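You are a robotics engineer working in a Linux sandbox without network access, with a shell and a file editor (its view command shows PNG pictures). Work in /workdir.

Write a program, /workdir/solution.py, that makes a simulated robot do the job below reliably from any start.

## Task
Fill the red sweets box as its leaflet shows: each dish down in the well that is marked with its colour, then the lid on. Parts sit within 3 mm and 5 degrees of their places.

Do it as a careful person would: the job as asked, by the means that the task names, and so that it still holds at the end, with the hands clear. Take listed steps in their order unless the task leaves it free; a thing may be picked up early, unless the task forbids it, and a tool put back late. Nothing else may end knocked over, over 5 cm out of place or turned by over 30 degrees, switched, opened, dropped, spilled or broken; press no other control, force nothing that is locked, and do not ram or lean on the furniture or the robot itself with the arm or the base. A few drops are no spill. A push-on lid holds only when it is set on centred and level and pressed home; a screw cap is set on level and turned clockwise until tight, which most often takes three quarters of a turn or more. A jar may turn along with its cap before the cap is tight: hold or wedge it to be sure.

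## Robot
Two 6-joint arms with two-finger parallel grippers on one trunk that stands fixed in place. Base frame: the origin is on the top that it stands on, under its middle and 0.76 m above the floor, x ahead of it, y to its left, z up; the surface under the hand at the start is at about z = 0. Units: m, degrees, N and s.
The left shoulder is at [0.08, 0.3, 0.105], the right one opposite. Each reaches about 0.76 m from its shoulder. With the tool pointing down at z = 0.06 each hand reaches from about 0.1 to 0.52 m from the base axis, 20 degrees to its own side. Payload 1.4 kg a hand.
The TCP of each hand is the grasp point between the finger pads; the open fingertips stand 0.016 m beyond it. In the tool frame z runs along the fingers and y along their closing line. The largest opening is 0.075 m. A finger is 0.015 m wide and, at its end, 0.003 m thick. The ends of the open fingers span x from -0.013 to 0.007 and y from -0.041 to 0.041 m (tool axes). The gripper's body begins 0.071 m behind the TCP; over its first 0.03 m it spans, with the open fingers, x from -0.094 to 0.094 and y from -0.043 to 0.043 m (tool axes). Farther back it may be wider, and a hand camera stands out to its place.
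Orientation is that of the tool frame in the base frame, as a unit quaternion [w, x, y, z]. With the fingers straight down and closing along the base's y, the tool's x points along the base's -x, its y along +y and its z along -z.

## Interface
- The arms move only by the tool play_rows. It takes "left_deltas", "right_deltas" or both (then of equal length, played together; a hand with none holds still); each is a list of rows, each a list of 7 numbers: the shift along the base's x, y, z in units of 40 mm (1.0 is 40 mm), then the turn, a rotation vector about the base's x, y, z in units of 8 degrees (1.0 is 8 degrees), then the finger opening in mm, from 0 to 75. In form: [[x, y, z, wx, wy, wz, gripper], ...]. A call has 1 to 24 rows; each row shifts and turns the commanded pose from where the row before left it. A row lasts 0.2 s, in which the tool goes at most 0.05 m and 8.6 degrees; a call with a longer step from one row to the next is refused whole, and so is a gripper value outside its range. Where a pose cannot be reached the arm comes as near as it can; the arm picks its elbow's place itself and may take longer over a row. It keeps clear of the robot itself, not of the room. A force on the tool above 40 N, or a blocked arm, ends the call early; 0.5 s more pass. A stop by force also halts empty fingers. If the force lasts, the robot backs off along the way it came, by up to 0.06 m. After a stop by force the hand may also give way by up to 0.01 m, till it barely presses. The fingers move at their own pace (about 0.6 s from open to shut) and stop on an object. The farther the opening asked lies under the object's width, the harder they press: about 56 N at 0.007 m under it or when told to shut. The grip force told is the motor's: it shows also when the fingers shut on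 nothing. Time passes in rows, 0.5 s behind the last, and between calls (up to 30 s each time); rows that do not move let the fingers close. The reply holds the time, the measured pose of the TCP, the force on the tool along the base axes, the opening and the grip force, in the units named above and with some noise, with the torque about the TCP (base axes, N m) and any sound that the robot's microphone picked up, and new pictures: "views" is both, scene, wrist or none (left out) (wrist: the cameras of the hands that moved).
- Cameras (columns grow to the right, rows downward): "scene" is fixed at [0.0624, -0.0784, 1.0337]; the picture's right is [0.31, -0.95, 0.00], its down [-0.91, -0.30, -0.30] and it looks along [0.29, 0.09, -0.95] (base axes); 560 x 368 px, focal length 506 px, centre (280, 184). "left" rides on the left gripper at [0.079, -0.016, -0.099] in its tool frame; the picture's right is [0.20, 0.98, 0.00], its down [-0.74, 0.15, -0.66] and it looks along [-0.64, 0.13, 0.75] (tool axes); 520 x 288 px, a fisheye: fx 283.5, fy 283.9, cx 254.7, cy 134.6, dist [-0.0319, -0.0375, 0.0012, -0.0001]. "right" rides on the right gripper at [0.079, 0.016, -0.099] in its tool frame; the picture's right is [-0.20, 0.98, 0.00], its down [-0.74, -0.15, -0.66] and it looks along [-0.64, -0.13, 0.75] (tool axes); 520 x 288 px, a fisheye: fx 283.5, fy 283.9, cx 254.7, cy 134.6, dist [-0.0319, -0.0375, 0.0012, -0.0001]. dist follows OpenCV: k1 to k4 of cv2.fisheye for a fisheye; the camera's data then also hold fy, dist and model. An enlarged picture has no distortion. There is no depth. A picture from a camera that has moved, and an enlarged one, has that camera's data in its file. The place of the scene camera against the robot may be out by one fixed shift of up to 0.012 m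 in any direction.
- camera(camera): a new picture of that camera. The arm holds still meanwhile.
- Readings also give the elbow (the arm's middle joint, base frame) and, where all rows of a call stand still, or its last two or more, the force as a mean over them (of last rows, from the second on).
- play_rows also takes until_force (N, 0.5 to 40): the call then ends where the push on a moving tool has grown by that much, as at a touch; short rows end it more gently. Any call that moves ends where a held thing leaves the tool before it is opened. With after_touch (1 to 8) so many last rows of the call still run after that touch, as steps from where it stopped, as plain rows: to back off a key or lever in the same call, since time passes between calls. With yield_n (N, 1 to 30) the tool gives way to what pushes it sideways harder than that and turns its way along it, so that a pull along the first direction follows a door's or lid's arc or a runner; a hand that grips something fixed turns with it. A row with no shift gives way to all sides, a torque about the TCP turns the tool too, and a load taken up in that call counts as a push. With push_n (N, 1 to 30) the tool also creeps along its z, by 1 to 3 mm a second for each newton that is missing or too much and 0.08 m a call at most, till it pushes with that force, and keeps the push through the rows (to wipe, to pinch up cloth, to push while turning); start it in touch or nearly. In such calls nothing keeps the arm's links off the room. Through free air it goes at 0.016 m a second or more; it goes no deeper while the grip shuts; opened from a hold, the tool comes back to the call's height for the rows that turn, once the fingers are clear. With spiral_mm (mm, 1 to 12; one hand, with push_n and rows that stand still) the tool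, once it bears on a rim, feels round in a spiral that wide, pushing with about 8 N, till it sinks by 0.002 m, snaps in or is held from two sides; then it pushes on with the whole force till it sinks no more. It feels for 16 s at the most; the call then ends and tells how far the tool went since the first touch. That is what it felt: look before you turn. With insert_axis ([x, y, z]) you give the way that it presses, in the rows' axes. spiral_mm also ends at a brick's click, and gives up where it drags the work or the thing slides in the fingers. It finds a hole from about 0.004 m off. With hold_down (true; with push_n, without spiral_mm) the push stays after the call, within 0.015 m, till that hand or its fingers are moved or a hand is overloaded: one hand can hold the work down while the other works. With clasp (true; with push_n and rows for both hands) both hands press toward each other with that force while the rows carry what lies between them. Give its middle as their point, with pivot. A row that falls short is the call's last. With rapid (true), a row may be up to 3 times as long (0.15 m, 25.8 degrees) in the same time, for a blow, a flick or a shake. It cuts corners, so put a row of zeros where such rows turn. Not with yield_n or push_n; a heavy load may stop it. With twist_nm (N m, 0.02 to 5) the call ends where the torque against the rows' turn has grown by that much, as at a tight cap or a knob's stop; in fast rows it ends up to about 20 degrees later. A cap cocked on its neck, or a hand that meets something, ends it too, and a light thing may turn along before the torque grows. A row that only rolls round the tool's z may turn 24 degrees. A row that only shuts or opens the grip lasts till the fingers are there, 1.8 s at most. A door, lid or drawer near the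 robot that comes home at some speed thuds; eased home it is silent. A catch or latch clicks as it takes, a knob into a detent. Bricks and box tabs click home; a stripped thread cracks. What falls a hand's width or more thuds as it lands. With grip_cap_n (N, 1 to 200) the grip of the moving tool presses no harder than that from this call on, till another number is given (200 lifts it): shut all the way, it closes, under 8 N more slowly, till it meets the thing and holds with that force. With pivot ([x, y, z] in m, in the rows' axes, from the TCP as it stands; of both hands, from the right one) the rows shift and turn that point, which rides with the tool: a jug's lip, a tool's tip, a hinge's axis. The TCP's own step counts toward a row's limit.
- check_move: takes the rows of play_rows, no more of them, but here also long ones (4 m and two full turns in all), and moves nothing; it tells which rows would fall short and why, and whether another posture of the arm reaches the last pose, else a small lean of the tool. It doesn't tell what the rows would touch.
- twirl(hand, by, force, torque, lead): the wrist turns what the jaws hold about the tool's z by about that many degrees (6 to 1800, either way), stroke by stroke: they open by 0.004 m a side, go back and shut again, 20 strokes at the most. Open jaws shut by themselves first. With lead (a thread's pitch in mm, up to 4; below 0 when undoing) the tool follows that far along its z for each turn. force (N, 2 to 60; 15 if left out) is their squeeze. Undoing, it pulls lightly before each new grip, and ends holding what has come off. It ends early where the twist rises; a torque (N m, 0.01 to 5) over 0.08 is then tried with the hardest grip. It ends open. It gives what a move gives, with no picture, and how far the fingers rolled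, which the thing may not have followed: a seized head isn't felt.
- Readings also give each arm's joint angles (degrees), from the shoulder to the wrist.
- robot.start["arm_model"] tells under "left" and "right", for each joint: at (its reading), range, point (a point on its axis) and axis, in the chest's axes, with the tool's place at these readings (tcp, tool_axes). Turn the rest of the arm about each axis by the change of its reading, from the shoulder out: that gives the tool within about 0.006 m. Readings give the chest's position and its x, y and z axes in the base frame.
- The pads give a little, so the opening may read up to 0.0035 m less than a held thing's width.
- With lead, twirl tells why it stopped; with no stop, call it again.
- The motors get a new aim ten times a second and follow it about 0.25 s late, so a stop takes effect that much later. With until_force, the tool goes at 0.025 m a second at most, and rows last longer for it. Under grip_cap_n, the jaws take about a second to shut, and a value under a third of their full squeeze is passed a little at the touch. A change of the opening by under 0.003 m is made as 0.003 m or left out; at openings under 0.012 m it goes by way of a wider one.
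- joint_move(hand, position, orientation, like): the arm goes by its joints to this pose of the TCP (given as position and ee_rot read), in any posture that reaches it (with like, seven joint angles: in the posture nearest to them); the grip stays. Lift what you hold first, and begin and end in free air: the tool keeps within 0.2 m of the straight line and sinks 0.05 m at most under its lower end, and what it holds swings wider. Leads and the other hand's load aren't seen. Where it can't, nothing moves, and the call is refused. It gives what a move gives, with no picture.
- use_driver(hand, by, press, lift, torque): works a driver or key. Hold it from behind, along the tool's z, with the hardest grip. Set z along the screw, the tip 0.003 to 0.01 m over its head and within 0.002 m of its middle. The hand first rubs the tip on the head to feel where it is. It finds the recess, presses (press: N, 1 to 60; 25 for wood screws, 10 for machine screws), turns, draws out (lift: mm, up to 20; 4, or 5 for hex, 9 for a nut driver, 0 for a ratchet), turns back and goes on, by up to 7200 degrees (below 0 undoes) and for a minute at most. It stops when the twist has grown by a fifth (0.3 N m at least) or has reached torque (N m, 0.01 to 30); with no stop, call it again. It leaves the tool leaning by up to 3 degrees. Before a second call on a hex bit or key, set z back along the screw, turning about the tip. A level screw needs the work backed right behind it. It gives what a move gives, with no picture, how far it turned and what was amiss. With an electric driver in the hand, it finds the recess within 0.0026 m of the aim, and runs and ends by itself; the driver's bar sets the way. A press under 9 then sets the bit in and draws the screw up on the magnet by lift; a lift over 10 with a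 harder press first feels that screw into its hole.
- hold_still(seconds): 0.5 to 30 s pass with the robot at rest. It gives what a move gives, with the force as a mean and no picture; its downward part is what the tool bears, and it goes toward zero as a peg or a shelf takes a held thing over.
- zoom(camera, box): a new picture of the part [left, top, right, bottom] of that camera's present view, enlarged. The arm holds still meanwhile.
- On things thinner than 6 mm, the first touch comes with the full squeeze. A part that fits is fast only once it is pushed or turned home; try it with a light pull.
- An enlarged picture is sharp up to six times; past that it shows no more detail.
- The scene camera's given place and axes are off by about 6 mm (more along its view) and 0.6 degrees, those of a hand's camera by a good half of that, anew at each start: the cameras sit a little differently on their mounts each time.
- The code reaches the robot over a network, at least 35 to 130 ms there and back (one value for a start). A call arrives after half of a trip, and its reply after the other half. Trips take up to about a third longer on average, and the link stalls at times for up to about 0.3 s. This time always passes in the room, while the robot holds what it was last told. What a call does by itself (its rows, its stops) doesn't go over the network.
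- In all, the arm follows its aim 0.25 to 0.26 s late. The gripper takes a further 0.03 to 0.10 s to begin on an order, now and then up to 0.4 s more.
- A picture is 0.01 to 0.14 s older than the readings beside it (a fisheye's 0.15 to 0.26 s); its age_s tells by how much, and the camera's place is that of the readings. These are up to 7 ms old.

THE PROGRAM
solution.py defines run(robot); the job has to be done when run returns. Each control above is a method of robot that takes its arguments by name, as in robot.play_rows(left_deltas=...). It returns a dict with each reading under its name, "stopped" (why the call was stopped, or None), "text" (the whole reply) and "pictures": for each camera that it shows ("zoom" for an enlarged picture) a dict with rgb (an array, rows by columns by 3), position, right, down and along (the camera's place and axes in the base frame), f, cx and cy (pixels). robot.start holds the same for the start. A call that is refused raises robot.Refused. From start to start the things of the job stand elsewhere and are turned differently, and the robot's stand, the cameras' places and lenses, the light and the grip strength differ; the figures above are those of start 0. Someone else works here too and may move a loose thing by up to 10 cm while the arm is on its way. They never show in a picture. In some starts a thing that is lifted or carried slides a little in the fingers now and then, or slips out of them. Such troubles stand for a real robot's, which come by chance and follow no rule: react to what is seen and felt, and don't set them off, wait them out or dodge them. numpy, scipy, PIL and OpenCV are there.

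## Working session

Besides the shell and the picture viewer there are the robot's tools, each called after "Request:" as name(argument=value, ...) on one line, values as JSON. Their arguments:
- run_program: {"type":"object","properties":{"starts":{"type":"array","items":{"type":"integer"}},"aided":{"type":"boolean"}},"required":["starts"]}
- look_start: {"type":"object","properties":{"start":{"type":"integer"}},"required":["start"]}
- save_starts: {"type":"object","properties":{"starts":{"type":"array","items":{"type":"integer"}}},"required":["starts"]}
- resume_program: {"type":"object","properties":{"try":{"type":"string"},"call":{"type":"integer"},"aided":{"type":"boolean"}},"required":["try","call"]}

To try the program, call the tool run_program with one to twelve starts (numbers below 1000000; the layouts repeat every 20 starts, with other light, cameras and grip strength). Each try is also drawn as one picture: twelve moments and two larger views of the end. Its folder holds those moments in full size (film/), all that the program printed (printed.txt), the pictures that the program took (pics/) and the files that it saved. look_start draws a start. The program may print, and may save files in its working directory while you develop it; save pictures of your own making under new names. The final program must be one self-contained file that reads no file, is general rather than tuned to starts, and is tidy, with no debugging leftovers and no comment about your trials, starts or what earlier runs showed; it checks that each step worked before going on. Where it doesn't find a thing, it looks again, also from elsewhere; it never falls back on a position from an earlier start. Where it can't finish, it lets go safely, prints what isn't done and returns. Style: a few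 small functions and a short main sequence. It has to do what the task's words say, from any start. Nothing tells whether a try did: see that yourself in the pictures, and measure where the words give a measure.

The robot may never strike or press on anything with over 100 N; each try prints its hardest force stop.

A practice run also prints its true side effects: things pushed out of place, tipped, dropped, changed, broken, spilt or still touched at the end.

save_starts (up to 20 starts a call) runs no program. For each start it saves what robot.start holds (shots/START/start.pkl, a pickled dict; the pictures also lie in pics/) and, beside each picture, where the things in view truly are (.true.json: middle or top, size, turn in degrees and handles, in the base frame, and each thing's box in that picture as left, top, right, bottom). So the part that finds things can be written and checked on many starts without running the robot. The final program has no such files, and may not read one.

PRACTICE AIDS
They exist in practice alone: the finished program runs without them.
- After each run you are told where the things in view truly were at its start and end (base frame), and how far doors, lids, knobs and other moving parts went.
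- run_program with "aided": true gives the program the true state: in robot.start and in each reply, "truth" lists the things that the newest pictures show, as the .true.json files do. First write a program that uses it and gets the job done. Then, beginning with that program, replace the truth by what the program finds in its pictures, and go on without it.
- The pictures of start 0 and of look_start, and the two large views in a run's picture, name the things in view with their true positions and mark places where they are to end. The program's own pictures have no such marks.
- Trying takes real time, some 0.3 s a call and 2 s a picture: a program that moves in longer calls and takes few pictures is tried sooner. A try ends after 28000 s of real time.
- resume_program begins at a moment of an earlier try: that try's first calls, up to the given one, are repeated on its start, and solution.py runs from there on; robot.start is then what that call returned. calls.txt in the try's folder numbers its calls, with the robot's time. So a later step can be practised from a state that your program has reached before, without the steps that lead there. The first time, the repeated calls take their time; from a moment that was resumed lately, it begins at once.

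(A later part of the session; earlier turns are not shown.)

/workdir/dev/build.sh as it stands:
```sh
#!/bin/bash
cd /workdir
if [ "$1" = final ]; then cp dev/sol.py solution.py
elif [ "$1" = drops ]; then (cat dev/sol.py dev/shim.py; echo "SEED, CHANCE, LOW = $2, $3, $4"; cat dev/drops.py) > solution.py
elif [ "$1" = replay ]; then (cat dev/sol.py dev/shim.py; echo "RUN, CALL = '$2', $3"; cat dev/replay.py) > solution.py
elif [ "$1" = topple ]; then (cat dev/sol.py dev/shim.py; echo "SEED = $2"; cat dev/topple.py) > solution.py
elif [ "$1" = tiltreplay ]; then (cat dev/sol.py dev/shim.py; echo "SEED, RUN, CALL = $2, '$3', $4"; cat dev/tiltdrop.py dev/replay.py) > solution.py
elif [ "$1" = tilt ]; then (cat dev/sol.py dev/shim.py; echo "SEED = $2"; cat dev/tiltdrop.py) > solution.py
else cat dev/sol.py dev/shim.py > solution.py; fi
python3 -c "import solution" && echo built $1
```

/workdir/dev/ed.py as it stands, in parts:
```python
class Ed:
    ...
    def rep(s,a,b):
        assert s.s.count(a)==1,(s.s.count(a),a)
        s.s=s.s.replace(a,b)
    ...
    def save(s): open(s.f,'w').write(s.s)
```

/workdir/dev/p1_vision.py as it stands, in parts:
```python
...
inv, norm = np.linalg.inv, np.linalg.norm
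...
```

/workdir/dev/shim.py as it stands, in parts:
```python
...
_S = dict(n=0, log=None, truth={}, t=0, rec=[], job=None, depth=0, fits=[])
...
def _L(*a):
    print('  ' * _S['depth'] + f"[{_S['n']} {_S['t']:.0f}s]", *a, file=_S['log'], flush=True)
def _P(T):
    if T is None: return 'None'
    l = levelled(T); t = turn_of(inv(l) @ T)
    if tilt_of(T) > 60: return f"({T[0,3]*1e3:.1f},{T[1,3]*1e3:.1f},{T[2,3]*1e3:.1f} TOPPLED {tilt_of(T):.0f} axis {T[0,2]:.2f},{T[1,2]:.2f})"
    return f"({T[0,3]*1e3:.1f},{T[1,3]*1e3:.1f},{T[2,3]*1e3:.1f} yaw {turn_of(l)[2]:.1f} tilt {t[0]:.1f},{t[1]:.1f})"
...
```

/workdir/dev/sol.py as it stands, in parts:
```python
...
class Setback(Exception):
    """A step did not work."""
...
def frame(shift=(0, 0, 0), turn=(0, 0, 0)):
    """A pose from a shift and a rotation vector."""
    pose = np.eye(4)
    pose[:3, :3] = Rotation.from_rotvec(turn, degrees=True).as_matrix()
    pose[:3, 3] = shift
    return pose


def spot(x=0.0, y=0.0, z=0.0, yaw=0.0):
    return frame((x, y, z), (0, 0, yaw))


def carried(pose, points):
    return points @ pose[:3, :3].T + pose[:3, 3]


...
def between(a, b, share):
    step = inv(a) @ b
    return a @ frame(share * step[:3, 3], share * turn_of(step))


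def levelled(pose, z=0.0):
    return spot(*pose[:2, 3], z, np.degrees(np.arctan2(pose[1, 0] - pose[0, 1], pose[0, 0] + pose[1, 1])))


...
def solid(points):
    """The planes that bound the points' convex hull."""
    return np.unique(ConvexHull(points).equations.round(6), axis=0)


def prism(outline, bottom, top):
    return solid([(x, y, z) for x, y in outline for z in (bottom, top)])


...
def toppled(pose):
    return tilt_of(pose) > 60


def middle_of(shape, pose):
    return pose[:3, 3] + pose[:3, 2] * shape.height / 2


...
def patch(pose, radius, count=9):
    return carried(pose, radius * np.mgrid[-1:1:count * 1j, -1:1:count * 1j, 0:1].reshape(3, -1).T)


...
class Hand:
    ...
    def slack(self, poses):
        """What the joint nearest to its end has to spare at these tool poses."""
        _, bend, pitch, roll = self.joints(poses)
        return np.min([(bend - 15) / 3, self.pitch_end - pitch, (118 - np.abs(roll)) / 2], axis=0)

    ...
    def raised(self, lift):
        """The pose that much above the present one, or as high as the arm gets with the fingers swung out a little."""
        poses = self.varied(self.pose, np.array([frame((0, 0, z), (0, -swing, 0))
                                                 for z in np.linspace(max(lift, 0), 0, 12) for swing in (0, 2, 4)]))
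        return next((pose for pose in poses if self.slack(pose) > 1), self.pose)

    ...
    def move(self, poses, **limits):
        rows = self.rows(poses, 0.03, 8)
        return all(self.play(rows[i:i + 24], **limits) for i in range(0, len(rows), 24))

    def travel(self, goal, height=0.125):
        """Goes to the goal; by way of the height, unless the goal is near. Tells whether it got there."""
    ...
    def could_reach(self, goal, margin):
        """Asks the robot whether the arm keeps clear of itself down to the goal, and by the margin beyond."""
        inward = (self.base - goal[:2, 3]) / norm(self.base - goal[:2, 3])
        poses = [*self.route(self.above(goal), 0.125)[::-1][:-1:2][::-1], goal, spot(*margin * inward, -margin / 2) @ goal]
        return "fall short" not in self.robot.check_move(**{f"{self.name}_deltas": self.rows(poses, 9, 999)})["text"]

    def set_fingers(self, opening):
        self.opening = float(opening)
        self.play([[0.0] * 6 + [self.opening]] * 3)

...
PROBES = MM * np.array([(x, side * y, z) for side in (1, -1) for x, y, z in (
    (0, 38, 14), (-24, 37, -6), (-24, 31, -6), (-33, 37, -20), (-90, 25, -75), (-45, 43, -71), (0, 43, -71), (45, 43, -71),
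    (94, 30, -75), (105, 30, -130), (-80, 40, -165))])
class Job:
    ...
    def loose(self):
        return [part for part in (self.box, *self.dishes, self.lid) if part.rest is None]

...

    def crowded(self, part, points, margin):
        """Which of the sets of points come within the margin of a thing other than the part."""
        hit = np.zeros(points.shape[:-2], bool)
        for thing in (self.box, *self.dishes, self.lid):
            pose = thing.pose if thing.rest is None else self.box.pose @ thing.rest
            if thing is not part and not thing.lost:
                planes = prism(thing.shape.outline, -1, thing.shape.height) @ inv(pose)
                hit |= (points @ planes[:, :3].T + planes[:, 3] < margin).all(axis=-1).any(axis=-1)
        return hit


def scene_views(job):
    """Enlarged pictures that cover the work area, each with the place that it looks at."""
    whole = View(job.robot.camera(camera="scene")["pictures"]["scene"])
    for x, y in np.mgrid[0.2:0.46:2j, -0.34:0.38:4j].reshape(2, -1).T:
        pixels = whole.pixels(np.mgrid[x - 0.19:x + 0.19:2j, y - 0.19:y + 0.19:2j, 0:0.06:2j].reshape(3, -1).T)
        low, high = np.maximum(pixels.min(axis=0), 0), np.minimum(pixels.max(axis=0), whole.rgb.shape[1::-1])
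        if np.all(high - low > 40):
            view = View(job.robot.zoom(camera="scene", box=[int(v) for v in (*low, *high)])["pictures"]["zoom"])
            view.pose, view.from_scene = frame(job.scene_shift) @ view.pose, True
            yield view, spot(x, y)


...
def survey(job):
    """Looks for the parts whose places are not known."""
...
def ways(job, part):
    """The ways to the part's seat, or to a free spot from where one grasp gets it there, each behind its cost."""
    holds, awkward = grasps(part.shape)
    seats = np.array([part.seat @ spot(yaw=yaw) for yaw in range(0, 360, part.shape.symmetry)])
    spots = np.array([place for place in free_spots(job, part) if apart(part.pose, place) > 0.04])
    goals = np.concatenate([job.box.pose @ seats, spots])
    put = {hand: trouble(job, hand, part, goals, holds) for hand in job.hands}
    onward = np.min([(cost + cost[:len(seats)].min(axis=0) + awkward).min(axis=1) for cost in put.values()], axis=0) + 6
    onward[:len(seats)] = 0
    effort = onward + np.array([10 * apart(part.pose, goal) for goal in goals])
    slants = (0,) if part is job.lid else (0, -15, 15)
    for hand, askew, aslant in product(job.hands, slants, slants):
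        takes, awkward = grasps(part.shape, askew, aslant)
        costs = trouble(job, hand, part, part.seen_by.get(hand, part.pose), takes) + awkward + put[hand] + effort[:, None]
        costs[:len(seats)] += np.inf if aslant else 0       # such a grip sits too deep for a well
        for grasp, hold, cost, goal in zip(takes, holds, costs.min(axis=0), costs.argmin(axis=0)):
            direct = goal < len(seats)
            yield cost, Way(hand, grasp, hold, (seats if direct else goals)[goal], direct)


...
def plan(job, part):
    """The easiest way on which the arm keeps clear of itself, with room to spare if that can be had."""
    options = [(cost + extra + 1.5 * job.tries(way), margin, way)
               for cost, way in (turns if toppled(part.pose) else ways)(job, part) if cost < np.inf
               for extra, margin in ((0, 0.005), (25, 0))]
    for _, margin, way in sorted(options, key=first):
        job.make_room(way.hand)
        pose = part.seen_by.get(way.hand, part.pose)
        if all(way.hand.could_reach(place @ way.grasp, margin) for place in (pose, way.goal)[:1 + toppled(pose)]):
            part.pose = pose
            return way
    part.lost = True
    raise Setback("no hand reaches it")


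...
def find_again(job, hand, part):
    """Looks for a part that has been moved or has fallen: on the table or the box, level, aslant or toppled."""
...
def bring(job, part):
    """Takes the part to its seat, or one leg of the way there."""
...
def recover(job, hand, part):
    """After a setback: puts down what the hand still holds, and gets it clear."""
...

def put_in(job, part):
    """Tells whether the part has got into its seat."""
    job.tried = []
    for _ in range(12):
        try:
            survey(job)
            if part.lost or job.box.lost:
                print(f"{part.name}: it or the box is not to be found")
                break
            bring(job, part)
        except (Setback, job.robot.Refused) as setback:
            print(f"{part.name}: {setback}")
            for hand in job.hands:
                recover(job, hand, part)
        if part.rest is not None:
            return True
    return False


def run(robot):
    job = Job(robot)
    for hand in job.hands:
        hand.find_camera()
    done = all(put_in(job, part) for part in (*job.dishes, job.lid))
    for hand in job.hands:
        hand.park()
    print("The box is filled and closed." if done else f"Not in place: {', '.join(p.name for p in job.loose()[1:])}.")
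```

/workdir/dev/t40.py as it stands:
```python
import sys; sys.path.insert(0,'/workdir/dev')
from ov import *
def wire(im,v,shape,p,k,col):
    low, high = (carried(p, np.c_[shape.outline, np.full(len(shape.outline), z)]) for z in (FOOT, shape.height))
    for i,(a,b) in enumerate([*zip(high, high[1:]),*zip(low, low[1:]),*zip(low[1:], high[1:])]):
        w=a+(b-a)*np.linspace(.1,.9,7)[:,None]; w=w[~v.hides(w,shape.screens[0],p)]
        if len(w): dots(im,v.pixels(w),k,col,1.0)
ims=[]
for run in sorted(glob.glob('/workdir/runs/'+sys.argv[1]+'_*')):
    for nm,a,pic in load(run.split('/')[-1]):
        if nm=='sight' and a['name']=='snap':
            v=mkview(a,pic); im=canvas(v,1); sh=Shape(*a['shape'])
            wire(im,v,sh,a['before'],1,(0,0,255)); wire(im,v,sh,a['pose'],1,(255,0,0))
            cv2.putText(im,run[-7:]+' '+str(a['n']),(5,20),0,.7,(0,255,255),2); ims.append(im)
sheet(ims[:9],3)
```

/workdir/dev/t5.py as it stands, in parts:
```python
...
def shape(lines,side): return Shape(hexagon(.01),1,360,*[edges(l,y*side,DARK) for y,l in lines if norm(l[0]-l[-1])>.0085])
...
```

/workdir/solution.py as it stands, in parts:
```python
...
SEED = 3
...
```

```bash
cd /workdir/dev; cat > e1.py <<'EOF'
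from ed import *
e=Ed()
e.between('''    def crowded(self, part, points, margin):''','''def scene_views(job):''','''    def near(self, thing, points, margin):
        """Which of the sets of points come within the margin of the thing."""
        pose = thing.pose if thing.rest is None else self.box.pose @ thing.rest
        planes = prism(thing.shape.outline, -1, thing.shape.height) @ inv(pose)
        return (points @ planes[:, :3].T + planes[:, 3] < margin).all(axis=-1).any(axis=-1) & (not thing.lost)

    def crowded(self, part, points, margin):
        return np.any([self.near(thing, points, margin) for thing in (self.box, *self.dishes, self.lid) if thing is not part], axis=0)

    def neighbour(self, part):
        """A loose part so close by that it may leave the fingers no room, if there is one."""
        points = patch(levelled(frame(middle_of(part.shape, part.pose))), 0.028, 5)
        return next((other for other in self.loose()[1:] if other is not part and self.near(other, points, 0.025)), None)


''')
e.rep('''        costs[:len(seats)] += np.inf if aslant else 0       # such a grip sits too deep for a well
''','''        if aslant or part is not job.loose()[1]:        # the grip sits too deep for a well, or it is not the part's turn
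            costs[:len(seats)] = np.inf
''')
e.rep('''    part.lost = True
    raise Setback("no hand reaches it")''','''    part.lost = not toppled(part.pose)
    raise Setback("no hand reaches it")''')
e.between('''def put_in(job, part):''','''def run(robot):''','''def put_in(job, part):
    """Tells whether the part has got into its seat. Every third try goes to moving a neighbour out of the way."""
    job.tried = []
    for attempt in range(1, 15):
        handled = attempt % 3 == 0 and job.neighbour(part) or part
        try:
            survey(job)
            if part.lost or job.box.lost:
                print(f"{part.name}: it or the box is not to be found")
                break
            bring(job, handled)
        except (Setback, job.robot.Refused) as setback:
            print(f"{handled.name}: {setback}")
            for hand in job.hands:
                recover(job, hand, handled)
        if part.rest is not None:
            return True
    return False


''')
e.save()
EOF
cat ed.py; python3 e1.py; rm e1.py; diff sol.py sol_v9b.py | head -120
cat > nextto.py <<'EOF'
_pick0 = pick_up
def pick_up(job, part, way):
    global _rng
    if 'plan' not in _S:
        _rng = np.random.default_rng(SEED + int(job.robot.start['left_position'][2] * 1e4))
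        _S['plan'] = {*map(str, _rng.choice(['red', 'white', 'orange'], 1)), str(_rng.choice(['green', 'yellow', 'brown']))}
    _pick0(job, part, way)
    if part.name in _S['plan'] and part is job.loose()[1]:
        _S['plan'].discard(part.name); hand = way.hand
        others = [p for p in job.loose() if p is not part and p is not job.box]
        for _ in range(8000):
            o = others[_rng.integers(len(others))] if _rng.random() < .6 else job.lid
            planes = solid(o.shape.outline); n = planes[_rng.integers(len(planes))]
            yaw = np.degrees(np.arctan2(n[1], n[0]))
            s = levelled(o.pose) @ spot(yaw=yaw) @ spot(-n[2] + 0.028 + _rng.uniform(0.003, 0.008), _rng.uniform(-.02, .02), 0, 180 * _rng.integers(2))
            if s[0, 3] > 0.43 or s[0, 3] < 0.18 or abs(s[1, 3]) > 0.36: continue
            tool = spot(z=o.shape.height - 0.008) @ s @ inv(hand.load)
            pts = np.vstack([part.corners, (part.corners[1:] + part.corners[:-1]) / 2])
            if any(job.near(t, carried(s, pts), .02) for t in job.loose() if t is not o and t is not part): continue
            if hand.slack(tool) > 3 and hand.slack(spot(z=.05) @ tool) > 2 and not job.crowded(part, carried(tool, PROBES)[None], .004).any():
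                if hand.could_reach(tool, .01): break
        else: print('no drop'); return
        hand.travel(spot(z=.095 - s[2, 3]) @ s @ inv(hand.load), 0.13)
        hand.move([tool], until_force=8)
        _L('#### DROP', part.name, _P(hand.pose @ hand.load), o.name); print('drop', part.name, 'next to', o.name)
        hand.set_fingers(75); hand.opening = 0.0; hand.load = hand.load; part.pose = levelled(hand.pose @ hand.load); hand.load = None
        hand.opening = 75.0; hand.move([hand.raised(.05)])
        with suppress(Setback): find_again(job, hand, part)
        raise Setback('(forced drop)')
EOF
sed -i 's#^elif \[ "$1" = tilt \]#elif [ "$1" = nextto ]; then (cat dev/sol.py dev/shim.py; echo "SEED = $2"; cat dev/nextto.py) > solution.py\nelif [ "$1" = tilt ]#' build.sh; cd ..; dev/build.sh nextto 1
```

```text
class Ed:
    def __init__(s,f='/workdir/dev/sol.py'): s.f=f; s.s=open(f).read()
    def rep(s,a,b):
        assert s.s.count(a)==1,(s.s.count(a),a)
        s.s=s.s.replace(a,b)
    def between(s,a,b,new):
        i=s.s.index(a); j=s.s.index(b,i) if b else len(s.s)
        s.s=s.s[:i]+new+s.s[j:]
    def save(s): open(s.f,'w').write(s.s)
462,463c462
<     load: the pose of the part that it holds, in the tool frame; looks: over how many pictures that is the mean;
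<     wedged: whether its last move fell short at the robot's own body.
---
>     load: the pose of the part that it holds, in the tool frame; looks: over how many pictures that is the mean.
469c468
<         self.opening, self.load, self.looks, self.wedged, self.pitch_end = 75.0, None, 0, False, 88.0
---
>         self.opening, self.load, self.looks, self.pitch_end = 75.0, None, 0, 88.0
559d557
<         self.wedged = "robot's body" in reply["text"]
576,577d573
<             if self.wedged:
<                 self.move([self.varied(self.pose, spot(0.04, 0, 0.01))], until_force=15)
691,696d686
<     def near(self, thing, points, margin):
<         """Which of the sets of points come within the margin of the thing."""
<         pose = thing.pose if thing.rest is None else self.box.pose @ thing.rest
<         planes = prism(thing.shape.outline, -1, thing.shape.height) @ inv(pose)
<         return (points @ planes[:, :3].T + planes[:, 3] < margin).all(axis=-1).any(axis=-1) & (not thing.lost)
< 
698,703c688,695
<         return np.any([self.near(thing, points, margin) for thing in (self.box, *self.dishes, self.lid) if thing is not part], axis=0)
< 
<     def neighbour(self, part):
<         """A loose part so close by that it may leave the fingers no room, if there is one."""
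<         points = patch(levelled(frame(middle_of(part.shape, part.pose))), 0.028, 5)
<         return next((other for other in self.loose()[1:] if other is not part and self.near(other, points, 0.025)), None)
---
>         """Which of the sets of points come within the margin of a thing other than the part."""
>         hit = np.zeros(points.shape[:-2], bool)
>         for thing in (self.box, *self.dishes, self.lid):
>             pose = thing.pose if thing.rest is None else self.box.pose @ thing.rest
>             if thing is not part and not thing.lost:
>                 planes = prism(thing.shape.outline, -1, thing.shape.height) @ inv(pose)
>                 hit |= (points @ planes[:, :3].T + planes[:, 3] < margin).all(axis=-1).any(axis=-1)
>         return hit
821,822c813
<         if aslant or part is not job.loose()[1]:        # the grip sits too deep for a well, or it is not the part's turn
<             costs[:len(seats)] = np.inf
---
>         costs[:len(seats)] += np.inf if aslant else 0       # such a grip sits too deep for a well
861c852
<     part.lost = not toppled(part.pose)
---
>     part.lost = True
1083c1074
<     """Tells whether the part has got into its seat. Every third try goes to moving a neighbour out of the way."""
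---
>     """Tells whether the part has got into its seat."""
1085,1086c1076
<     for attempt in range(1, 15):
<         handled = attempt % 3 == 0 and job.neighbour(part) or part
---
>     for _ in range(12):
1092c1082
<             bring(job, handled)
---
>             bring(job, part)
1094c1084
<             print(f"{handled.name}: {setback}")
---
>             print(f"{part.name}: {setback}")
1096c1086
<                 recover(job, hand, handled)
---
>                 recover(job, hand, part)
built nextto
```

Request:
run_program(starts=[1,5,8,13,17,19], aided=true)

```text
start 1: the program ran to its end; ended at 399 s after 328 calls; force stops 0; side effects: none; picture: runs/033_start1/film.png
truly, at the start (base frame, m): sweets box base middle [0.355, 0.0, 0.011], turned -90.0 degrees; coconut dish middle [0.166, 0.056, 0.015], turned -75.0 degrees; melon seed dish middle [0.417, 0.199, 0.015], turned -68.0 degrees; winter melon dish middle [0.265, 0.325, 0.015], turned -90.0 degrees; kumquat dish middle [0.182, 0.201, 0.015], turned -45.0 degrees; tamarind dish middle [0.345, 0.34, 0.015], turned -91.0 degrees; ginger dish middle [0.466, 0.342, 0.015], turned -105.0 degrees; lotus seed dish middle [0.47, -0.165, 0.023], turned -80.0 degrees; sweets box lid middle [0.283, -0.276, 0.041], turned -101.0 degrees; sweets box leaflet middle [0.619, 0.02, 0.133], turned -90.0 degrees
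truly, at the end (base frame, m): sweets box base middle [0.355, 0.0, 0.011], turned -90.0 degrees; coconut dish middle [0.419, 0.0, 0.027], turned -90.0 degrees; melon seed dish middle [0.387, 0.056, 0.027], turned -30.0 degrees; winter melon dish middle [0.323, 0.056, 0.027], turned 30.0 degrees; kumquat dish middle [0.291, 0.001, 0.027], turned 90.0 degrees; tamarind dish middle [0.323, -0.055, 0.027], turned 150.0 degrees; ginger dish middle [0.386, -0.056, 0.027], turned -150.0 degrees; lotus seed dish middle [0.355, 0.0, 0.035], turned -90.0 degrees; sweets box lid middle [0.354, 0.001, 0.053], turned -90.0 degrees
drop orange next to green
orange: (forced drop)
orange: the fingers do not get round it
orange: it slipped out of the fingers
no drop
The box is filled and closed.
calls 328 cpu 49

start 5: the program ran to its end; ended at 407 s after 312 calls; force stops 0; side effects: none; picture: runs/033_start5/film.png
truly, at the start (base frame, m): sweets box base middle [0.355, 0.0, 0.011], turned -90.0 degrees; coconut dish middle [0.139, 0.106, 0.015], turned -70.0 degrees; melon seed dish middle [0.466, 0.195, 0.015], turned -100.0 degrees; winter melon dish middle [0.203, 0.342, 0.015], turned 4.0 degrees; kumquat dish middle [0.348, 0.202, 0.015], turned -79.0 degrees; tamarind dish middle [0.349, 0.334, 0.015], turned -74.0 degrees; ginger dish middle [0.46, 0.34, 0.015], turned -102.0 degrees; lotus seed dish middle [0.47, -0.165, 0.023], turned -80.0 degrees; sweets box lid middle [0.293, -0.311, 0.041], turned -106.0 degrees; sweets box leaflet middle [0.62, 0.036, 0.133], turned -91.0 degrees; dining chair middle [0.55, 0.403, -0.342], turned 0.0 degrees
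truly, at the end (base frame, m): sweets box base middle [0.355, 0.0, 0.011], turned -90.0 degrees; coconut dish middle [0.419, 0.0, 0.027], turned -90.0 degrees; melon seed dish middle [0.387, 0.056, 0.027], turned -30.0 degrees; winter melon dish middle [0.323, 0.056, 0.027], turned 30.0 degrees; kumquat dish middle [0.29, 0.0, 0.027], turned 90.0 degrees; tamarind dish middle [0.322, -0.055, 0.027], turned 150.0 degrees; ginger dish middle [0.387, -0.055, 0.027], turned -150.0 degrees; lotus seed dish middle [0.354, 0.0, 0.035], turned -90.0 degrees; sweets box lid middle [0.354, -0.001, 0.053], turned -30.0 degrees
drop orange next to green
orange: (forced drop)
orange: the fingers do not get round it
drop yellow next to brown
yellow: (forced drop)
The box is filled and closed.
calls 312 cpu 41

start 8: the program ran to its end; ended at 528 s after 397 calls; force stops 0; side effects: none; picture: runs/033_start8/film.png
truly, at the start (base frame, m): sweets box base middle [0.355, 0.0, 0.011], turned -90.0 degrees; coconut dish middle [0.163, -0.003, 0.015], turned -50.0 degrees; melon seed dish middle [0.445, 0.2, 0.015], turned -94.0 degrees; winter melon dish middle [0.195, 0.379, 0.015], turned 96.0 degrees; kumquat dish middle [0.261, 0.206, 0.015], turned -102.0 degrees; tamarind dish middle [0.302, 0.346, 0.015], turned -87.0 degrees; ginger dish middle [0.459, 0.338, 0.015], turned -98.0 degrees; lotus seed dish middle [0.466, -0.165, 0.023], turned -84.0 degrees; sweets box lid middle [0.274, -0.271, 0.041], turned -98.0 degrees; sweets box leaflet middle [0.624, 0.04, 0.133], turned -93.0 degrees
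truly, at the end (base frame, m): sweets box base middle [0.355, 0.0, 0.011], turned -90.0 degrees; coconut dish middle [0.419, 0.0, 0.027], turned -90.0 degrees; melon seed dish middle [0.387, 0.056, 0.027], turned -30.0 degrees; winter melon dish middle [0.323, 0.056, 0.027], turned 30.0 degrees; kumquat dish middle [0.291, -0.001, 0.027], turned 90.0 degrees; tamarind dish middle [0.322, -0.055, 0.027], turned 150.0 degrees; ginger dish middle [0.388, -0.055, 0.027], turned -150.0 degrees; lotus seed dish middle [0.355, 0.0, 0.035], turned -90.0 degrees; sweets box lid middle [0.354, 0.0, 0.053], turned -90.0 degrees
red: it is not where it was
drop white next to orange
white: (forced drop)
no drop
The box is filled and closed.
calls 397 cpu 82

start 13: the program ran to its end; ended at 753 s after 419 calls; force stops 0; side effects: none; picture: runs/033_start13/film.png
truly, at the start (base frame, m): sweets box base middle [0.355, 0.0, 0.011], turned -90.0 degrees; coconut dish middle [0.152, 0.05, 0.015], turned -159.0 degrees; melon seed dish middle [0.437, 0.197, 0.015], turned -99.0 degrees; winter melon dish middle [0.233, 0.281, 0.015], turned -103.0 degrees; kumquat dish middle [0.355, 0.19, 0.015], turned -88.0 degrees; tamarind dish middle [0.352, 0.346, 0.015], turned -103.0 degrees; ginger dish middle [0.503, 0.328, 0.015], turned -71.0 degrees; lotus seed dish middle [0.47, -0.165, 0.023], turned -80.0 degrees; sweets box lid middle [0.284, -0.295, 0.041], turned -97.0 degrees; sweets box leaflet middle [0.628, 0.022, 0.133], turned -90.0 degrees; dining chair middle [0.55, 0.403, -0.342], turned 0.0 degrees
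truly, at the end (base frame, m): sweets box base middle [0.355, 0.0, 0.011], turned -90.0 degrees; coconut dish middle [0.418, 0.0, 0.027], turned -90.0 degrees; melon seed dish middle [0.387, 0.055, 0.027], turned -29.0 degrees; winter melon dish middle [0.323, 0.056, 0.027], turned 30.0 degrees; kumquat dish middle [0.29, 0.0, 0.027], turned 90.0 degrees; tamarind dish middle [0.322, -0.055, 0.027], turned 150.0 degrees; ginger dish middle [0.386, -0.056, 0.027], turned -150.0 degrees; lotus seed dish middle [0.354, 0.0, 0.035], turned -30.0 degrees; sweets box lid middle [0.355, -0.001, 0.053], turned -30.0 degrees
drop white next to lid
white: (forced drop)
white: the fingers do not get round it
white: the fingers do not get round it
white: the fingers do not get round it
drop yellow next to brown
yellow: (forced drop)
The box is filled and closed.
calls 419 cpu 202

start 17: the program ran to its end; ended at 266 s after 282 calls; force stops 0; side effects: none; picture: runs/033_start17/film.png
truly, at the start (base frame, m): sweets box base middle [0.355, 0.0, 0.011], turned -90.0 degrees; coconut dish middle [0.16, 0.171, 0.015], turned -89.0 degrees; melon seed dish middle [0.442, 0.198, 0.015], turned -83.0 degrees; winter melon dish middle [0.202, 0.358, 0.015], turned -174.0 degrees; kumquat dish middle [0.342, 0.196, 0.015], turned -96.0 degrees; tamarind dish middle [0.311, 0.335, 0.015], turned -86.0 degrees; ginger dish middle [0.501, 0.329, 0.015], turned -103.0 degrees; lotus seed dish middle [0.47, -0.165, 0.023], turned -80.0 degrees; sweets box lid middle [0.308, -0.295, 0.041], turned -91.0 degrees; sweets box leaflet middle [0.622, 0.044, 0.133], turned -92.0 degrees
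truly, at the end (base frame, m): sweets box base middle [0.355, 0.0, 0.011], turned -90.0 degrees; coconut dish middle [0.419, 0.0, 0.027], turned -90.0 degrees; melon seed dish middle [0.387, 0.055, 0.027], turned -30.0 degrees; winter melon dish middle [0.201, 0.362, 0.015], turned -174.0 degrees; kumquat dish middle [0.207, 0.302, 0.015], turned -174.0 degrees; tamarind dish middle [0.311, 0.335, 0.015], turned -86.0 degrees; ginger dish middle [0.501, 0.329, 0.015], turned -103.0 degrees; lotus seed dish middle [0.47, -0.165, 0.023], turned -80.0 degrees; sweets box lid middle [0.308, -0.295, 0.041], turned -91.0 degrees
drop orange next to green
orange: (forced drop)
orange: the fingers do not get round it
green: the fingers do not get round it
orange: the fingers do not get round it
orange: the fingers do not get round it
green: the fingers do not get round it
orange: the fingers do not get round it
orange: the fingers do not get round it
green: the fingers do not get round it
orange: the fingers do not get round it
orange: the fingers do not get round it
green: the fingers do not get round it
orange: the fingers do not get round it
orange: the fingers do not get round it
Not in place: orange, green, yellow, brown, pink, lid.
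calls 282 cpu 36

start 19: the program ran to its end; ended at 609 s after 462 calls; force stops 1, the hardest at 40 N; side effects: none; picture: runs/033_start19/film.png
truly, at the start (base frame, m): sweets box base middle [0.355, 0.0, 0.011], turned -90.0 degrees; coconut dish middle [0.163, 0.04, 0.015], turned -65.0 degrees; melon seed dish middle [0.429, 0.196, 0.015], turned -98.0 degrees; winter melon dish middle [0.189, 0.339, 0.015], turned -115.0 degrees; kumquat dish middle [0.189, 0.203, 0.015], turned -95.0 degrees; tamarind dish middle [0.343, 0.332, 0.015], turned -94.0 degrees; ginger dish middle [0.529, 0.33, 0.015], turned -78.0 degrees; lotus seed dish middle [0.47, -0.165, 0.023], turned -80.0 degrees; sweets box lid middle [0.285, -0.311, 0.041], turned -109.0 degrees; sweets box leaflet middle [0.619, 0.02, 0.133], turned -90.0 degrees
truly, at the end (base frame, m): sweets box base middle [0.355, 0.0, 0.011], turned -90.0 degrees; coconut dish middle [0.419, 0.0, 0.027], turned -90.0 degrees; melon seed dish middle [0.387, 0.056, 0.027], turned -30.0 degrees; winter melon dish middle [0.323, 0.056, 0.027], turned 30.0 degrees; kumquat dish middle [0.292, 0.0, 0.027], turned 90.0 degrees; tamarind dish middle [0.322, -0.055, 0.027], turned 150.0 degrees; ginger dish middle [0.387, -0.056, 0.027], turned -150.0 degrees; lotus seed dish middle [0.354, 0.0, 0.035], turned -90.0 degrees; sweets box lid middle [0.354, 0.0, 0.053], turned -90.0 degrees
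drop white next to orange
white: (forced drop)
white: the fingers do not get round it
orange: the fingers do not get round it
white: the fingers do not get round it
white: the fingers missed it
orange: the fingers do not get round it
white: the fingers do not get round it
white: the fingers do not get round it
drop green next to brown
green: (forced drop)
green: the fingers do not get round it
The box is filled and closed.
calls 462 cpu 58
```

```bash
cd /workdir; grep -n -i "force" runs/033_start19/log.txt | grep -i "stopped" | grep -v until_force | cut -c1-300 | head; grep -n "stopped" runs/033_start19/log.txt | cut -c1-260 | head -30
```

```text
146:    [113 176s] left 3 rows d [0. 0. 0.] [0. 0. 0.] -> [255.3 204.   47.3] F [0.6, -0.9, 7.6] gap 0.0  stopped in row 1 (left hand): the force on the tool passed its limit at 40 N (the readings are from after the stop); the commanded pose is now the measured one stops so far: 1, the hardest at 40
51:    [46 72s] left 1 rows d [  0.    0.  -15.7] [-0.  0. -0.] -> [381.8  59.1  45.5] F [-2.2, 0.9, -0.3] gap 0.0552 {'until_force': 10} stopped in row 1 (left hand): the force on the tool changed by as much as was asked; the commanded pose now lies on the ro
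100:    [82 122s] left 1 rows d [ -1.5  -1.9 -29.2] [ 0.3 -0.4  0.3] -> [251.  201.8  48.1] F [-0.4, 0.9, 2.1] gap 0.07 {'until_force': 12} stopped in row 1 (left hand): the force on the tool changed by as much as was asked; the commanded pose now lies on the 
113:    [90 130s] left 2 rows d [  1.1  -1.8 -30.4] [-0.1 -0.   0. ] -> [188.1 209.6  47.4] F [0.1, 0.7, 0.9] gap 0.07 {'until_force': 12} stopped in row 2 (left hand): the force on the tool changed by as much as was asked; the commanded pose now lies on the r
129:    [101 152s] right 1 rows d [ -1.    1.5 -27.5] [-0.   0.3 -0.6] -> [241.8 190.   58.4] F [-0.8, -2.5, 0.0] gap 0.07 {'until_force': 12} stopped in row 1 (right hand): the force on the tool changed by as much as was asked; the commanded pose now lies on 
146:    [113 176s] left 3 rows d [0. 0. 0.] [0. 0. 0.] -> [255.3 204.   47.3] F [0.6, -0.9, 7.6] gap 0.0  stopped in row 1 (left hand): the force on the tool passed its limit at 40 N (the readings are from after the stop); the commanded pose is now the measure
174:    [132 200s] left 2 rows d [  0.5  -0.5 -30.3] [0.2 0.1 0. ] -> [171.2 216.7  48.9] F [0.4, -0.3, -0.7] gap 0.0697 {'until_force': 12} stopped in row 2 (left hand): the force on the tool changed by as much as was asked; the commanded pose now lies on the
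187:    [140 209s] left 1 rows d [  0.4   0.3 -29.1] [-0.3  0.3 -0.4] -> [227.2 211.   48.6] F [0.2, 1.2, 0.3] gap 0.0697 {'until_force': 12} stopped in row 1 (left hand): the force on the tool changed by as much as was asked; the commanded pose now lies on th
200:    [148 216s] left 2 rows d [ -0.   -2.5 -30. ] [0.4 0.1 0.1] -> [227.7 210.6  48.4] F [0.0, 0.5, 0.7] gap 0.0697 {'until_force': 12} stopped in row 2 (left hand): the force on the tool changed by as much as was asked; the commanded pose now lies on the r
240:    [179 254s] left 3 rows d [  0.1  -0.9 -77.5] [ 1.5  0.2 -0. ] -> [167.5 100.4  44.4] F [-1.4, 1.3, -0.7] gap 0.0568 {'until_force': 8} stopped in row 3 (left hand): the force on the tool changed by as much as was asked; the commanded pose now lies on t
327:    [240 327s] right 1 rows d [  0.    0.  -16.1] [-0. -0. -0.] -> [288.6   0.1  52. ] F [-1.1, -2.1, -1.2] gap 0.0552 {'until_force': 10} stopped in row 1 (right hand): the force on the tool changed by as much as was asked; the commanded pose now lies on 
373:    [274 372s] left 2 rows d [ -0.1  -2.1 -30. ] [-0.3 -0.   0.1] -> [308.6 279.4  47.1] F [-1.1, 0.6, 0.9] gap 0.07 {'until_force': 12} stopped in row 2 (left hand): the force on the tool changed by as much as was asked; the commanded pose now lies on the
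394:    [288 390s] left 3 rows d [  0.3   0.1 -75.7] [-0.2  0.5 -0. ] -> [385.7 353.4  34.1] F [-2.2, -0.9, -0.7] gap 0.0554 {'until_force': 8} stopped in row 3 (left hand): the force on the tool changed by as much as was asked; the commanded pose now lies on 
460:    [334 447s] left 3 rows d [ -0.    0.2 -75.1] [-0.4 -0.   0. ] -> [208.4  97.2  39.1] F [0.0, 0.3, 0.8] gap 0.0554 {'until_force': 8} stopped in row 3 (left hand): the force on the tool changed by as much as was asked; the commanded pose now lies on the
```

```bash
cd /workdir; grep -nE "SETBACK bring|> bring|< plan|DROP|< find_again" runs/033_start13/log.txt | cut -c1-170 | head -70
```

```text
4:[13 10s] > bring red
17:  [22 46s] < plan left direct=True grasp yaw -90 lean -0 goal (32.2,55.7,12.0 yaw 60.0 tilt 0.0,0.0)
57:[48 72s] > bring white
60:  [51 79s] < plan right direct=True grasp yaw 90 lean -10 goal (64.3,0.0,12.0 yaw 0.0 tilt 0.0,0.0)
64:  [55 87s] < plan right direct=True grasp yaw 90 lean -10 goal (64.3,0.0,12.0 yaw 0.0 tilt 0.0,0.0)
80:  [67 104s] #### DROP white (375.4,-203.5,58.7 yaw -127.0 tilt 0.1,-0.1) lid
91:  [81 140s] < find_again ('(432.7,-235.7,29.9 TOPPLED 90 axis -0.10,0.99)', {'name': 'coconut dish', 'centre': [0.429, -0.223, 0.03], 'size': [0.101, 0.056, 0.03], 'ya
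92:  [81 140s] ! SETBACK bring (forced drop)
93:[81 140s] > bring white
94:  [83 140s] < plan right direct=False grasp yaw 90 lean -60 goal (245.0,-160.6,21.1 yaw -30.0 tilt -39.0,-22.5)
103:  [95 192s] < find_again ('(430.3,-237.4,29.9 TOPPLED 90 axis -0.07,1.00)', {'name': 'coconut dish', 'centre': [0.429, -0.223, 0.03], 'size': [0.101, 0.056, 0.03], 'y
104:  [97 192s] < plan right direct=False grasp yaw 90 lean -60 goal (245.0,-160.6,21.1 yaw -30.0 tilt -39.0,-22.5)
110:  [101 225s] ! SETBACK bring the fingers do not get round it
111:[101 225s] > bring pink
112:  [102 225s] < plan right direct=False grasp yaw 30 lean -10 goal (420.0,-150.0,0.0 yaw 0.0 tilt 0.0,0.0)
133:[117 245s] > bring white
134:  [119 245s] < plan right direct=False grasp yaw 90 lean -50 goal (216.3,150.0,12.6 yaw 60.0 tilt -21.7,-12.5)
143:  [131 278s] < find_again ('(429.8,-234.5,25.9 TOPPLED 90 axis -0.03,1.00)', {'name': 'coconut dish', 'centre': [0.43, -0.223, 0.03], 'size': [0.101, 0.056, 0.03], 'y
144:  [133 278s] < plan right direct=False grasp yaw 90 lean -50 goal (216.3,150.0,12.6 yaw 60.0 tilt -21.7,-12.5)
150:  [137 312s] ! SETBACK bring the fingers do not get round it
151:[137 312s] > bring white
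152:  [139 312s] < plan right direct=False grasp yaw 90 lean -50 goal (216.3,150.0,12.6 yaw 60.0 tilt -21.7,-12.5)
161:  [151 348s] < find_again ('(429.3,-234.2,25.9 TOPPLED 90 axis 0.00,1.00)', {'name': 'coconut dish', 'centre': [0.43, -0.223, 0.03], 'size': [0.101, 0.056, 0.03], 'ya
162:  [153 348s] < plan right direct=False grasp yaw 90 lean -50 goal (216.3,150.0,12.6 yaw 60.0 tilt -21.7,-12.5)
168:  [157 380s] ! SETBACK bring the fingers do not get round it
169:[157 380s] > bring pink
170:  [158 380s] < plan right direct=False grasp yaw 90 lean -0 goal (245.0,-150.0,0.0 yaw 0.0 tilt 0.0,0.0)
191:[173 401s] > bring white
193:  [177 401s] < plan right direct=False grasp yaw 90 lean -60 goal (206.8,144.5,12.6 yaw -60.0 tilt -21.7,-12.5)
202:  [189 436s] < find_again ('(431.0,-232.9,25.9 TOPPLED 90 axis -0.03,1.00)', {'name': 'coconut dish', 'centre': [0.43, -0.223, 0.03], 'size': [0.101, 0.056, 0.03], 'y
203:  [191 436s] < plan right direct=False grasp yaw 90 lean -70 goal (206.8,144.5,12.6 yaw -60.0 tilt -21.7,-12.5)
215:[201 488s] > bring white
216:  [202 488s] < plan right direct=True grasp yaw 90 lean -20 goal (64.3,0.0,12.0 yaw 0.0 tilt 0.0,0.0)
258:[230 516s] > bring orange
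261:  [233 524s] < plan left direct=True grasp yaw 90 lean -0 goal (-64.3,0.0,12.0 yaw 180.0 tilt 0.0,0.0)
302:[260 555s] > bring green
303:  [261 555s] < plan left direct=True grasp yaw -90 lean 10 goal (-32.1,55.7,12.0 yaw 120.0 tilt 0.0,0.0)
343:[287 585s] > bring yellow
344:  [288 585s] < plan left direct=False grasp yaw 90 lean 10 goal (420.0,250.0,0.0 yaw 0.0 tilt 0.0,0.0)
360:  [301 605s] #### DROP yellow (417.3,342.8,22.0 yaw -13.5 tilt 0.2,-0.1) brown
365:  [305 611s] < find_again ('(425.9,338.8,0.1 yaw -13.8 tilt 1.6,-0.9)', {'name': 'ginger dish', 'centre': [0.424, 0.336, 0.015], 'size': [0.101, 0.056, 0.03], 'yaw': 
366:  [305 611s] ! SETBACK bring (forced drop)
367:[305 611s] > bring yellow
368:  [306 611s] < plan left direct=True grasp yaw -90 lean 20 goal (32.2,-55.7,12.0 yaw -60.0 tilt 0.0,0.0)
408:[332 642s] > bring brown
409:  [333 642s] < plan left direct=True grasp yaw 90 lean -10 goal (-32.2,-55.7,12.0 yaw -120.0 tilt 0.0,0.0)
451:[361 676s] > bring pink
454:  [364 685s] < plan right direct=True grasp yaw 90 lean 10 goal (0.0,0.0,12.0 yaw 60.0 tilt 0.0,0.0)
495:[391 714s] > bring lid
496:  [392 714s] < plan right direct=True grasp yaw 0 lean -20 goal (0.0,0.0,12.0 yaw 60.0 tilt 0.0,0.0)
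```

```bash
cd /workdir; sed -n 131,148p runs/033_start19/log.txt | cut -c1-240; echo; sed -n '104,110p;144,150p;162,168p;203,214p' runs/033_start13/log.txt | cut -c1-330
```

```text
  [101 152s] ! SETBACK bring the fingers do not get round it
[101 152s] > bring white
    [102 158s] right 24 rows d [ -42.5 -346.5   88.9] [ -9.2  14.9 -86. ] -> [ 198.1 -154.9  145.2] F [-1.5, -0.1, -0.5] gap 0.07  
    [103 162s] right 19 rows d [ -79.3 -293.5    0. ] [  6.2   8.6 -60.2] -> [ 120.  -449.9  146. ] F [0.5, -0.5, 0.4] gap 0.07  
  [104 162s] < plan left direct=False grasp yaw -90 lean -0 goal (280.0,200.0,0.0 yaw 60.0 tilt 0.0,0.0)
  [105 168s] left 24 rows d [ 133.  -208.7  -13.3] [  -9.9   -1.  -151.8] -> [252.7 240.6 129.2] F [-1.2, 0.4, 0.2] gap 0.07  
  [106 169s] left 4 rows d [ 13.3 -28.3 -18.6] [  1.1   2.3 -21.7] -> [266.7 212.6 109.7] F [-0.6, 0.5, 0.4] gap 0.07  
  [107 169s] sight white True (247.0,198.8,1.3 yaw -11.6 tilt 0.6,1.3) shares 1.00  ([0.25, 0.194, 0.015], -12.0, 0)
  [107 169s] is_it white True rim 1.00 1.00 [-0.02, -0.04, 0.05]
  [108 169s] > pick_up 
    [108 169s] > steer 
      [109 169s] sight white True (247.1,198.6,1.4 yaw -11.5 tilt 0.5,1.4) shares 1.00  ([0.25, 0.194, 0.015], -12.0, 0)
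      [110 172s] left 2 rows d [-16.1 -10.9 -43.5] [-0.1  0.1  1.5] -> [252.2 200.7  65.4] F [0.9, -0.9, 0.5] gap 0.07 {'until_force': 15} 
      [111 172s] sight white True (246.7,196.6,0.6 yaw -11.7 tilt 0.5,1.0) shares 1.00  ([0.25, 0.194, 0.015], -12.0, 0)
    [112 174s] left 2 rows d [ -2.2  -1.  -30. ] [-0.1 -0.3  0.3] -> [250.5 199.7  38.8] F [2.1, -1.3, 4.8] gap 0.07 {'until_force': 12} 
    [113 176s] left 3 rows d [0. 0. 0.] [0. 0. 0.] -> [255.3 204.   47.3] F [0.6, -0.9, 7.6] gap 0.0  stopped in row 1 (left hand): the force on the tool passed its limit at 40 N (the readings are from after the stop); the commanded pose is
    [113 176s] ! SETBACK pick_up the fingers missed it
  [113 176s] ! SETBACK bring the fingers missed it

  [97 192s] < plan right direct=False grasp yaw 90 lean -60 goal (245.0,-160.6,21.1 yaw -30.0 tilt -39.0,-22.5)
  [97 192s] > turn_over 
    [98 218s] right 24 rows d [-31.4 -34.3  10.6] [-36.3  16.8 139.8] -> [ 382.3 -197.1  153.8] F [2.5, 1.5, 0.1] gap 0.0749  
    [99 220s] right 6 rows d [ 16.6   0.4 -31.9] [-9.6 -1.8 28.4] -> [ 399.6 -196.8  122.1] F [-0.6, 0.0, 0.8] gap 0.0749  
    [101 225s] right 4 rows d [ 17.1 -11.9 -74.3] [-0.   0.4 -1.8] -> [ 411.4 -203.8   55.5] F [-1.1, -0.7, 0.3] gap 0.0749 {'until_force': 12} stopped in row 4 (right hand): the force on the tool changed by as much as was asked; the commanded pose now lies on the row's line, as far along as the tool got stopped in row 4 (right 
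    [101 225s] ! SETBACK turn_over the fingers do not get round it
  [101 225s] ! SETBACK bring the fingers do not get round it
  [133 278s] < plan right direct=False grasp yaw 90 lean -50 goal (216.3,150.0,12.6 yaw 60.0 tilt -21.7,-12.5)
  [133 278s] > turn_over 
    [134 307s] right 24 rows d [-15.  -18.6   9.4] [-46.5  12.7 139.2] -> [ 397.3 -183.8  152.6] F [0.1, 1.7, 1.0] gap 0.0749  
    [135 309s] right 5 rows d [  5.2   0.1 -40.8] [-11.4   6.5  17.6] -> [ 401.8 -183.1  112.7] F [0.4, 0.9, 0.2] gap 0.0749  
    [137 312s] right 4 rows d [ 16.2 -22.1 -69.8] [-0.2  0.1 -5.6] -> [ 406.5 -183.3   63.7] F [-0.6, -1.7, 0.4] gap 0.0749 {'until_force': 12} stopped in row 3 (right hand): the force on the tool changed by as much as was asked; the commanded pose now lies on the row's line, as far along as the tool got stopped in row 3 (right 
    [137 312s] ! SETBACK turn_over the fingers do not get round it
  [137 312s] ! SETBACK bring the fingers do not get round it
  [153 348s] < plan right direct=False grasp yaw 90 lean -50 goal (216.3,150.0,12.6 yaw 60.0 tilt -21.7,-12.5)
  [153 348s] > turn_over 
    [154 375s] right 24 rows d [ -9.5 -20.3   9.4] [-43.6  10.3 135.7] -> [ 401.1 -181.5  152.9] F [1.4, 1.9, 1.0] gap 0.0749  
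    [155 377s] right 6 rows d [  2.3  -1.5 -40.8] [-14.    9.5  18.6] -> [ 404.  -183.   113.4] F [0.0, -1.5, 0.1] gap 0.0749  
    [157 380s] right 4 rows d [ 14.3 -23.6 -74.5] [-0.5 -0.   2.1] -> [ 402.3 -183.2   63.5] F [-0.6, -0.9, 0.0] gap 0.0749 {'until_force': 12} stopped in row 3 (right hand): the force on the tool changed by as much as was asked; the commanded pose now lies on the row's line, as far along as the tool got stopped in row 3 (right 
    [157 380s] ! SETBACK turn_over the fingers do not get round it
  [157 380s] ! SETBACK bring the fingers do not get round it
  [191 436s] < plan right direct=False grasp yaw 90 lean -70 goal (206.8,144.5,12.6 yaw -60.0 tilt -21.7,-12.5)
  [191 436s] > turn_over 
    [192 466s] right 24 rows d [-10.1 -33.8   9.1] [-30.9  15.6 144.5] -> [ 401.2 -194.3  151.9] F [1.1, 1.2, 1.6] gap 0.0749  
    [193 468s] right 6 rows d [ -1.8  -6.1 -32.5] [-6.6 -3.9 26.4] -> [ 398.5 -200.8  120.8] F [0.4, 0.2, 0.4] gap 0.0749  
    [195 472s] right 4 rows d [ 23.3 -15.3 -76.4] [-0.2 -0.   0.2] -> [ 423.1 -215.5   46.7] F [-0.4, 1.5, 1.3] gap 0.0749 {'until_force': 12} 
    [196 474s] right 3 rows d [0. 0. 0.] [0. 0. 0.] -> [ 422.9 -215.3   45.3] F [0.0, 0.0, 1.7] gap 0.0557  
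    [197 479s] right 24 rows d [-195.9  309.7  108.2] [ 56.8  -7.7 -26.9] -> [225.3  92.1 150.2] F [-0.2, 1.3, -0.8] gap 0.0557  
    [198 481s] right 5 rows d [-30.9  48.9 -45.6] [ 7.7 -4.2 -4.6] -> [194.  141.2 105. ] F [0.3, 1.0, 0.2] gap 0.0557  
    [199 485s] right 3 rows d [  0.   0. -75.] [ 0. -0. -0.] -> [198.5 145.2  40.9] F [0.2, -0.1, -0.7] gap 0.0557 {'until_force': 8} stopped in row 3 (right hand): the force on the tool changed by as much as was asked; the commanded pose now lies on the row's line, as far along as the tool got stopped in row 3 (right hand): the
    [200 486s] right 3 rows d [0. 0. 0.] [0. 0. 0.] -> [196.7 142.8  40.4] F [0.7, -1.1, -0.3] gap 0.0746  
    [201 488s] right 2 rows d [-31.8 -12.6  29.3] [0.  0.2 0. ] -> [164.1 129.7  68. ] F [0.2, 0.9, -0.5] gap 0.0746 {'until_force': 15} 
[201 488s] < bring ('white', 'None')
```

```bash
cd /workdir; cat dev/ov.py; cat dev/t42.py | head -40; grep -n "snap" runs/033_start13/log.txt | head; grep -E "^ *\[(100|136|156|194) " runs/033_start13/log.txt | cut -c1-200
```

```text
import sys,pickle,glob
sys.path.insert(0,'/workdir/dev')
from sol import *
import sol
np.set_printoptions(precision=1,suppress=True,linewidth=200)
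def P(T):
    l = levelled(T); t = turn_of(inv(l) @ T)
    return f"({T[0,3]*1e3:.1f},{T[1,3]*1e3:.1f},{T[2,3]*1e3:.1f} yaw {turn_of(l)[2]:.1f} tilt {t[0]:.1f},{t[1]:.1f})"
def load(run):
    return pickle.load(open(glob.glob(f'/workdir/runs/{run}')[-1]+'/rec.pkl','rb'))
def mkview(k,pic):
    v=View(pic); v.pose=k['vpose']; v.screens=k['screens']; return v
def canvas(v,k): return cv2.resize(v.picture['rgb'][:,:,::-1],None,fx=k,fy=k,interpolation=cv2.INTER_CUBIC)
def dots(im,uv,k,col,r=1):
    for p in (uv+.5)*k-.5: cv2.circle(im,tuple(np.round(p*16).astype(int).tolist()),int(r*16),col,-1,cv2.LINE_AA,4)
def show(im,v,shape,pose,k,r=1.2):
    pts,out,ch,fac,vg=visible_edges(v,shape,pose); fac=~fac
    if len(pts)==0: return im
    off,ac,sc=edge_offsets(v,pose,pts,out,ch,MM+vg[:,2])
    good=np.abs(off-np.clip(np.nanmedian(off),-1,1))<1.3*(np.maximum(.3*MM*sc,.6)+vg[:,2]*sc*.6)
    uv=v.pixels(carried(pose,pts))
    dots(im,uv[good],k,(255,255,0),r); dots(im,uv[~good&~fac],k,(255,0,255),r); dots(im,uv[~good&fac],k,(255,0,0),r)
    return im
def sheet(ims,cols,path='/workdir/tmp/a.png'):
    h=max(i.shape[0] for i in ims); w=max(i.shape[1] for i in ims)
    ims=[cv2.copyMakeBorder(i,0,h-i.shape[0],0,w-i.shape[1],0) for i in ims]
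    while len(ims)%cols: ims.append(ims[0]*0)
    cv2.imwrite(path,np.vstack([np.hstack(ims[i:i+cols]) for i in range(0,len(ims),cols)]))
if __name__=='__main__':
    rec=load(sys.argv[1]); k=float(sys.argv[2]); ims=[]
    for n in map(int,sys.argv[3:]):
        im=None
        for name,a,pic in rec:
            if name=='sight' and a['n']==n:
                v=mkview(a,pic)
                if im is None: im=canvas(v,k)
                if a['shape']: show(im,v,Shape(*a['shape']),a['pose'],k,1.2 if k>1.4 else .8)
        if im is None:
            r=[r for name,a,r in rec if name!='sight'][n]; im=canvas(View(list(r['pictures'].values())[0]),k)
        cv2.putText(im,str(n),(5,20),0,.7,(0,255,255),2); ims.append(im)
    sheet(ims,max(1,int(1600/(520*k))))
import sys; sys.path.insert(0,'/workdir/dev')
from ov import *
exec(open('/workdir/dev/t40.py').read().split('ims=[]')[0])
ims=[]
for nm,a,pic in load(sys.argv[1]):
    if nm=='sight' and a['name']=='top':
        v=mkview(a,pic); im=canvas(v,.8); wire(im,v,Shape(*a['shape']),a['pose'],.8,(255,0,0))
        cv2.putText(im,'%.2f'%a['ok'],(5,20),0,.7,(0,255,255),2); ims.append(im)
sheet(ims[-5:],3)
```

```bash
cd /workdir; cat dev/t40.py | head -20; python3 dev/ov.py 033_start13 1.4 100 136 156 194; grep -m1 "< find_again" runs/033_start13/log.txt
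```

```text
import sys; sys.path.insert(0,'/workdir/dev')
from ov import *
def wire(im,v,shape,p,k,col):
    low, high = (carried(p, np.c_[shape.outline, np.full(len(shape.outline), z)]) for z in (FOOT, shape.height))
    for i,(a,b) in enumerate([*zip(high, high[1:]),*zip(low, low[1:]),*zip(low[1:], high[1:])]):
        w=a+(b-a)*np.linspace(.1,.9,7)[:,None]; w=w[~v.hides(w,shape.screens[0],p)]
        if len(w): dots(im,v.pixels(w),k,col,1.0)
ims=[]
for run in sorted(glob.glob('/workdir/runs/'+sys.argv[1]+'_*')):
    for nm,a,pic in load(run.split('/')[-1]):
        if nm=='sight' and a['name']=='snap':
            v=mkview(a,pic); im=canvas(v,1); sh=Shape(*a['shape'])
            wire(im,v,sh,a['before'],1,(0,0,255)); wire(im,v,sh,a['pose'],1,(255,0,0))
            cv2.putText(im,run[-7:]+' '+str(a['n']),(5,20),0,.7,(0,255,255),2); ims.append(im)
sheet(ims[:9],3)
  [81 140s] < find_again ('(432.7,-235.7,29.9 TOPPLED 90 axis -0.10,0.99)', {'name': 'coconut dish', 'centre': [0.429, -0.223, 0.03], 'size': [0.101, 0.056, 0.03], 'yaw': -178.0, 'tilt': 90, 'foot_top_z': [-0.028, 0.088]})
```

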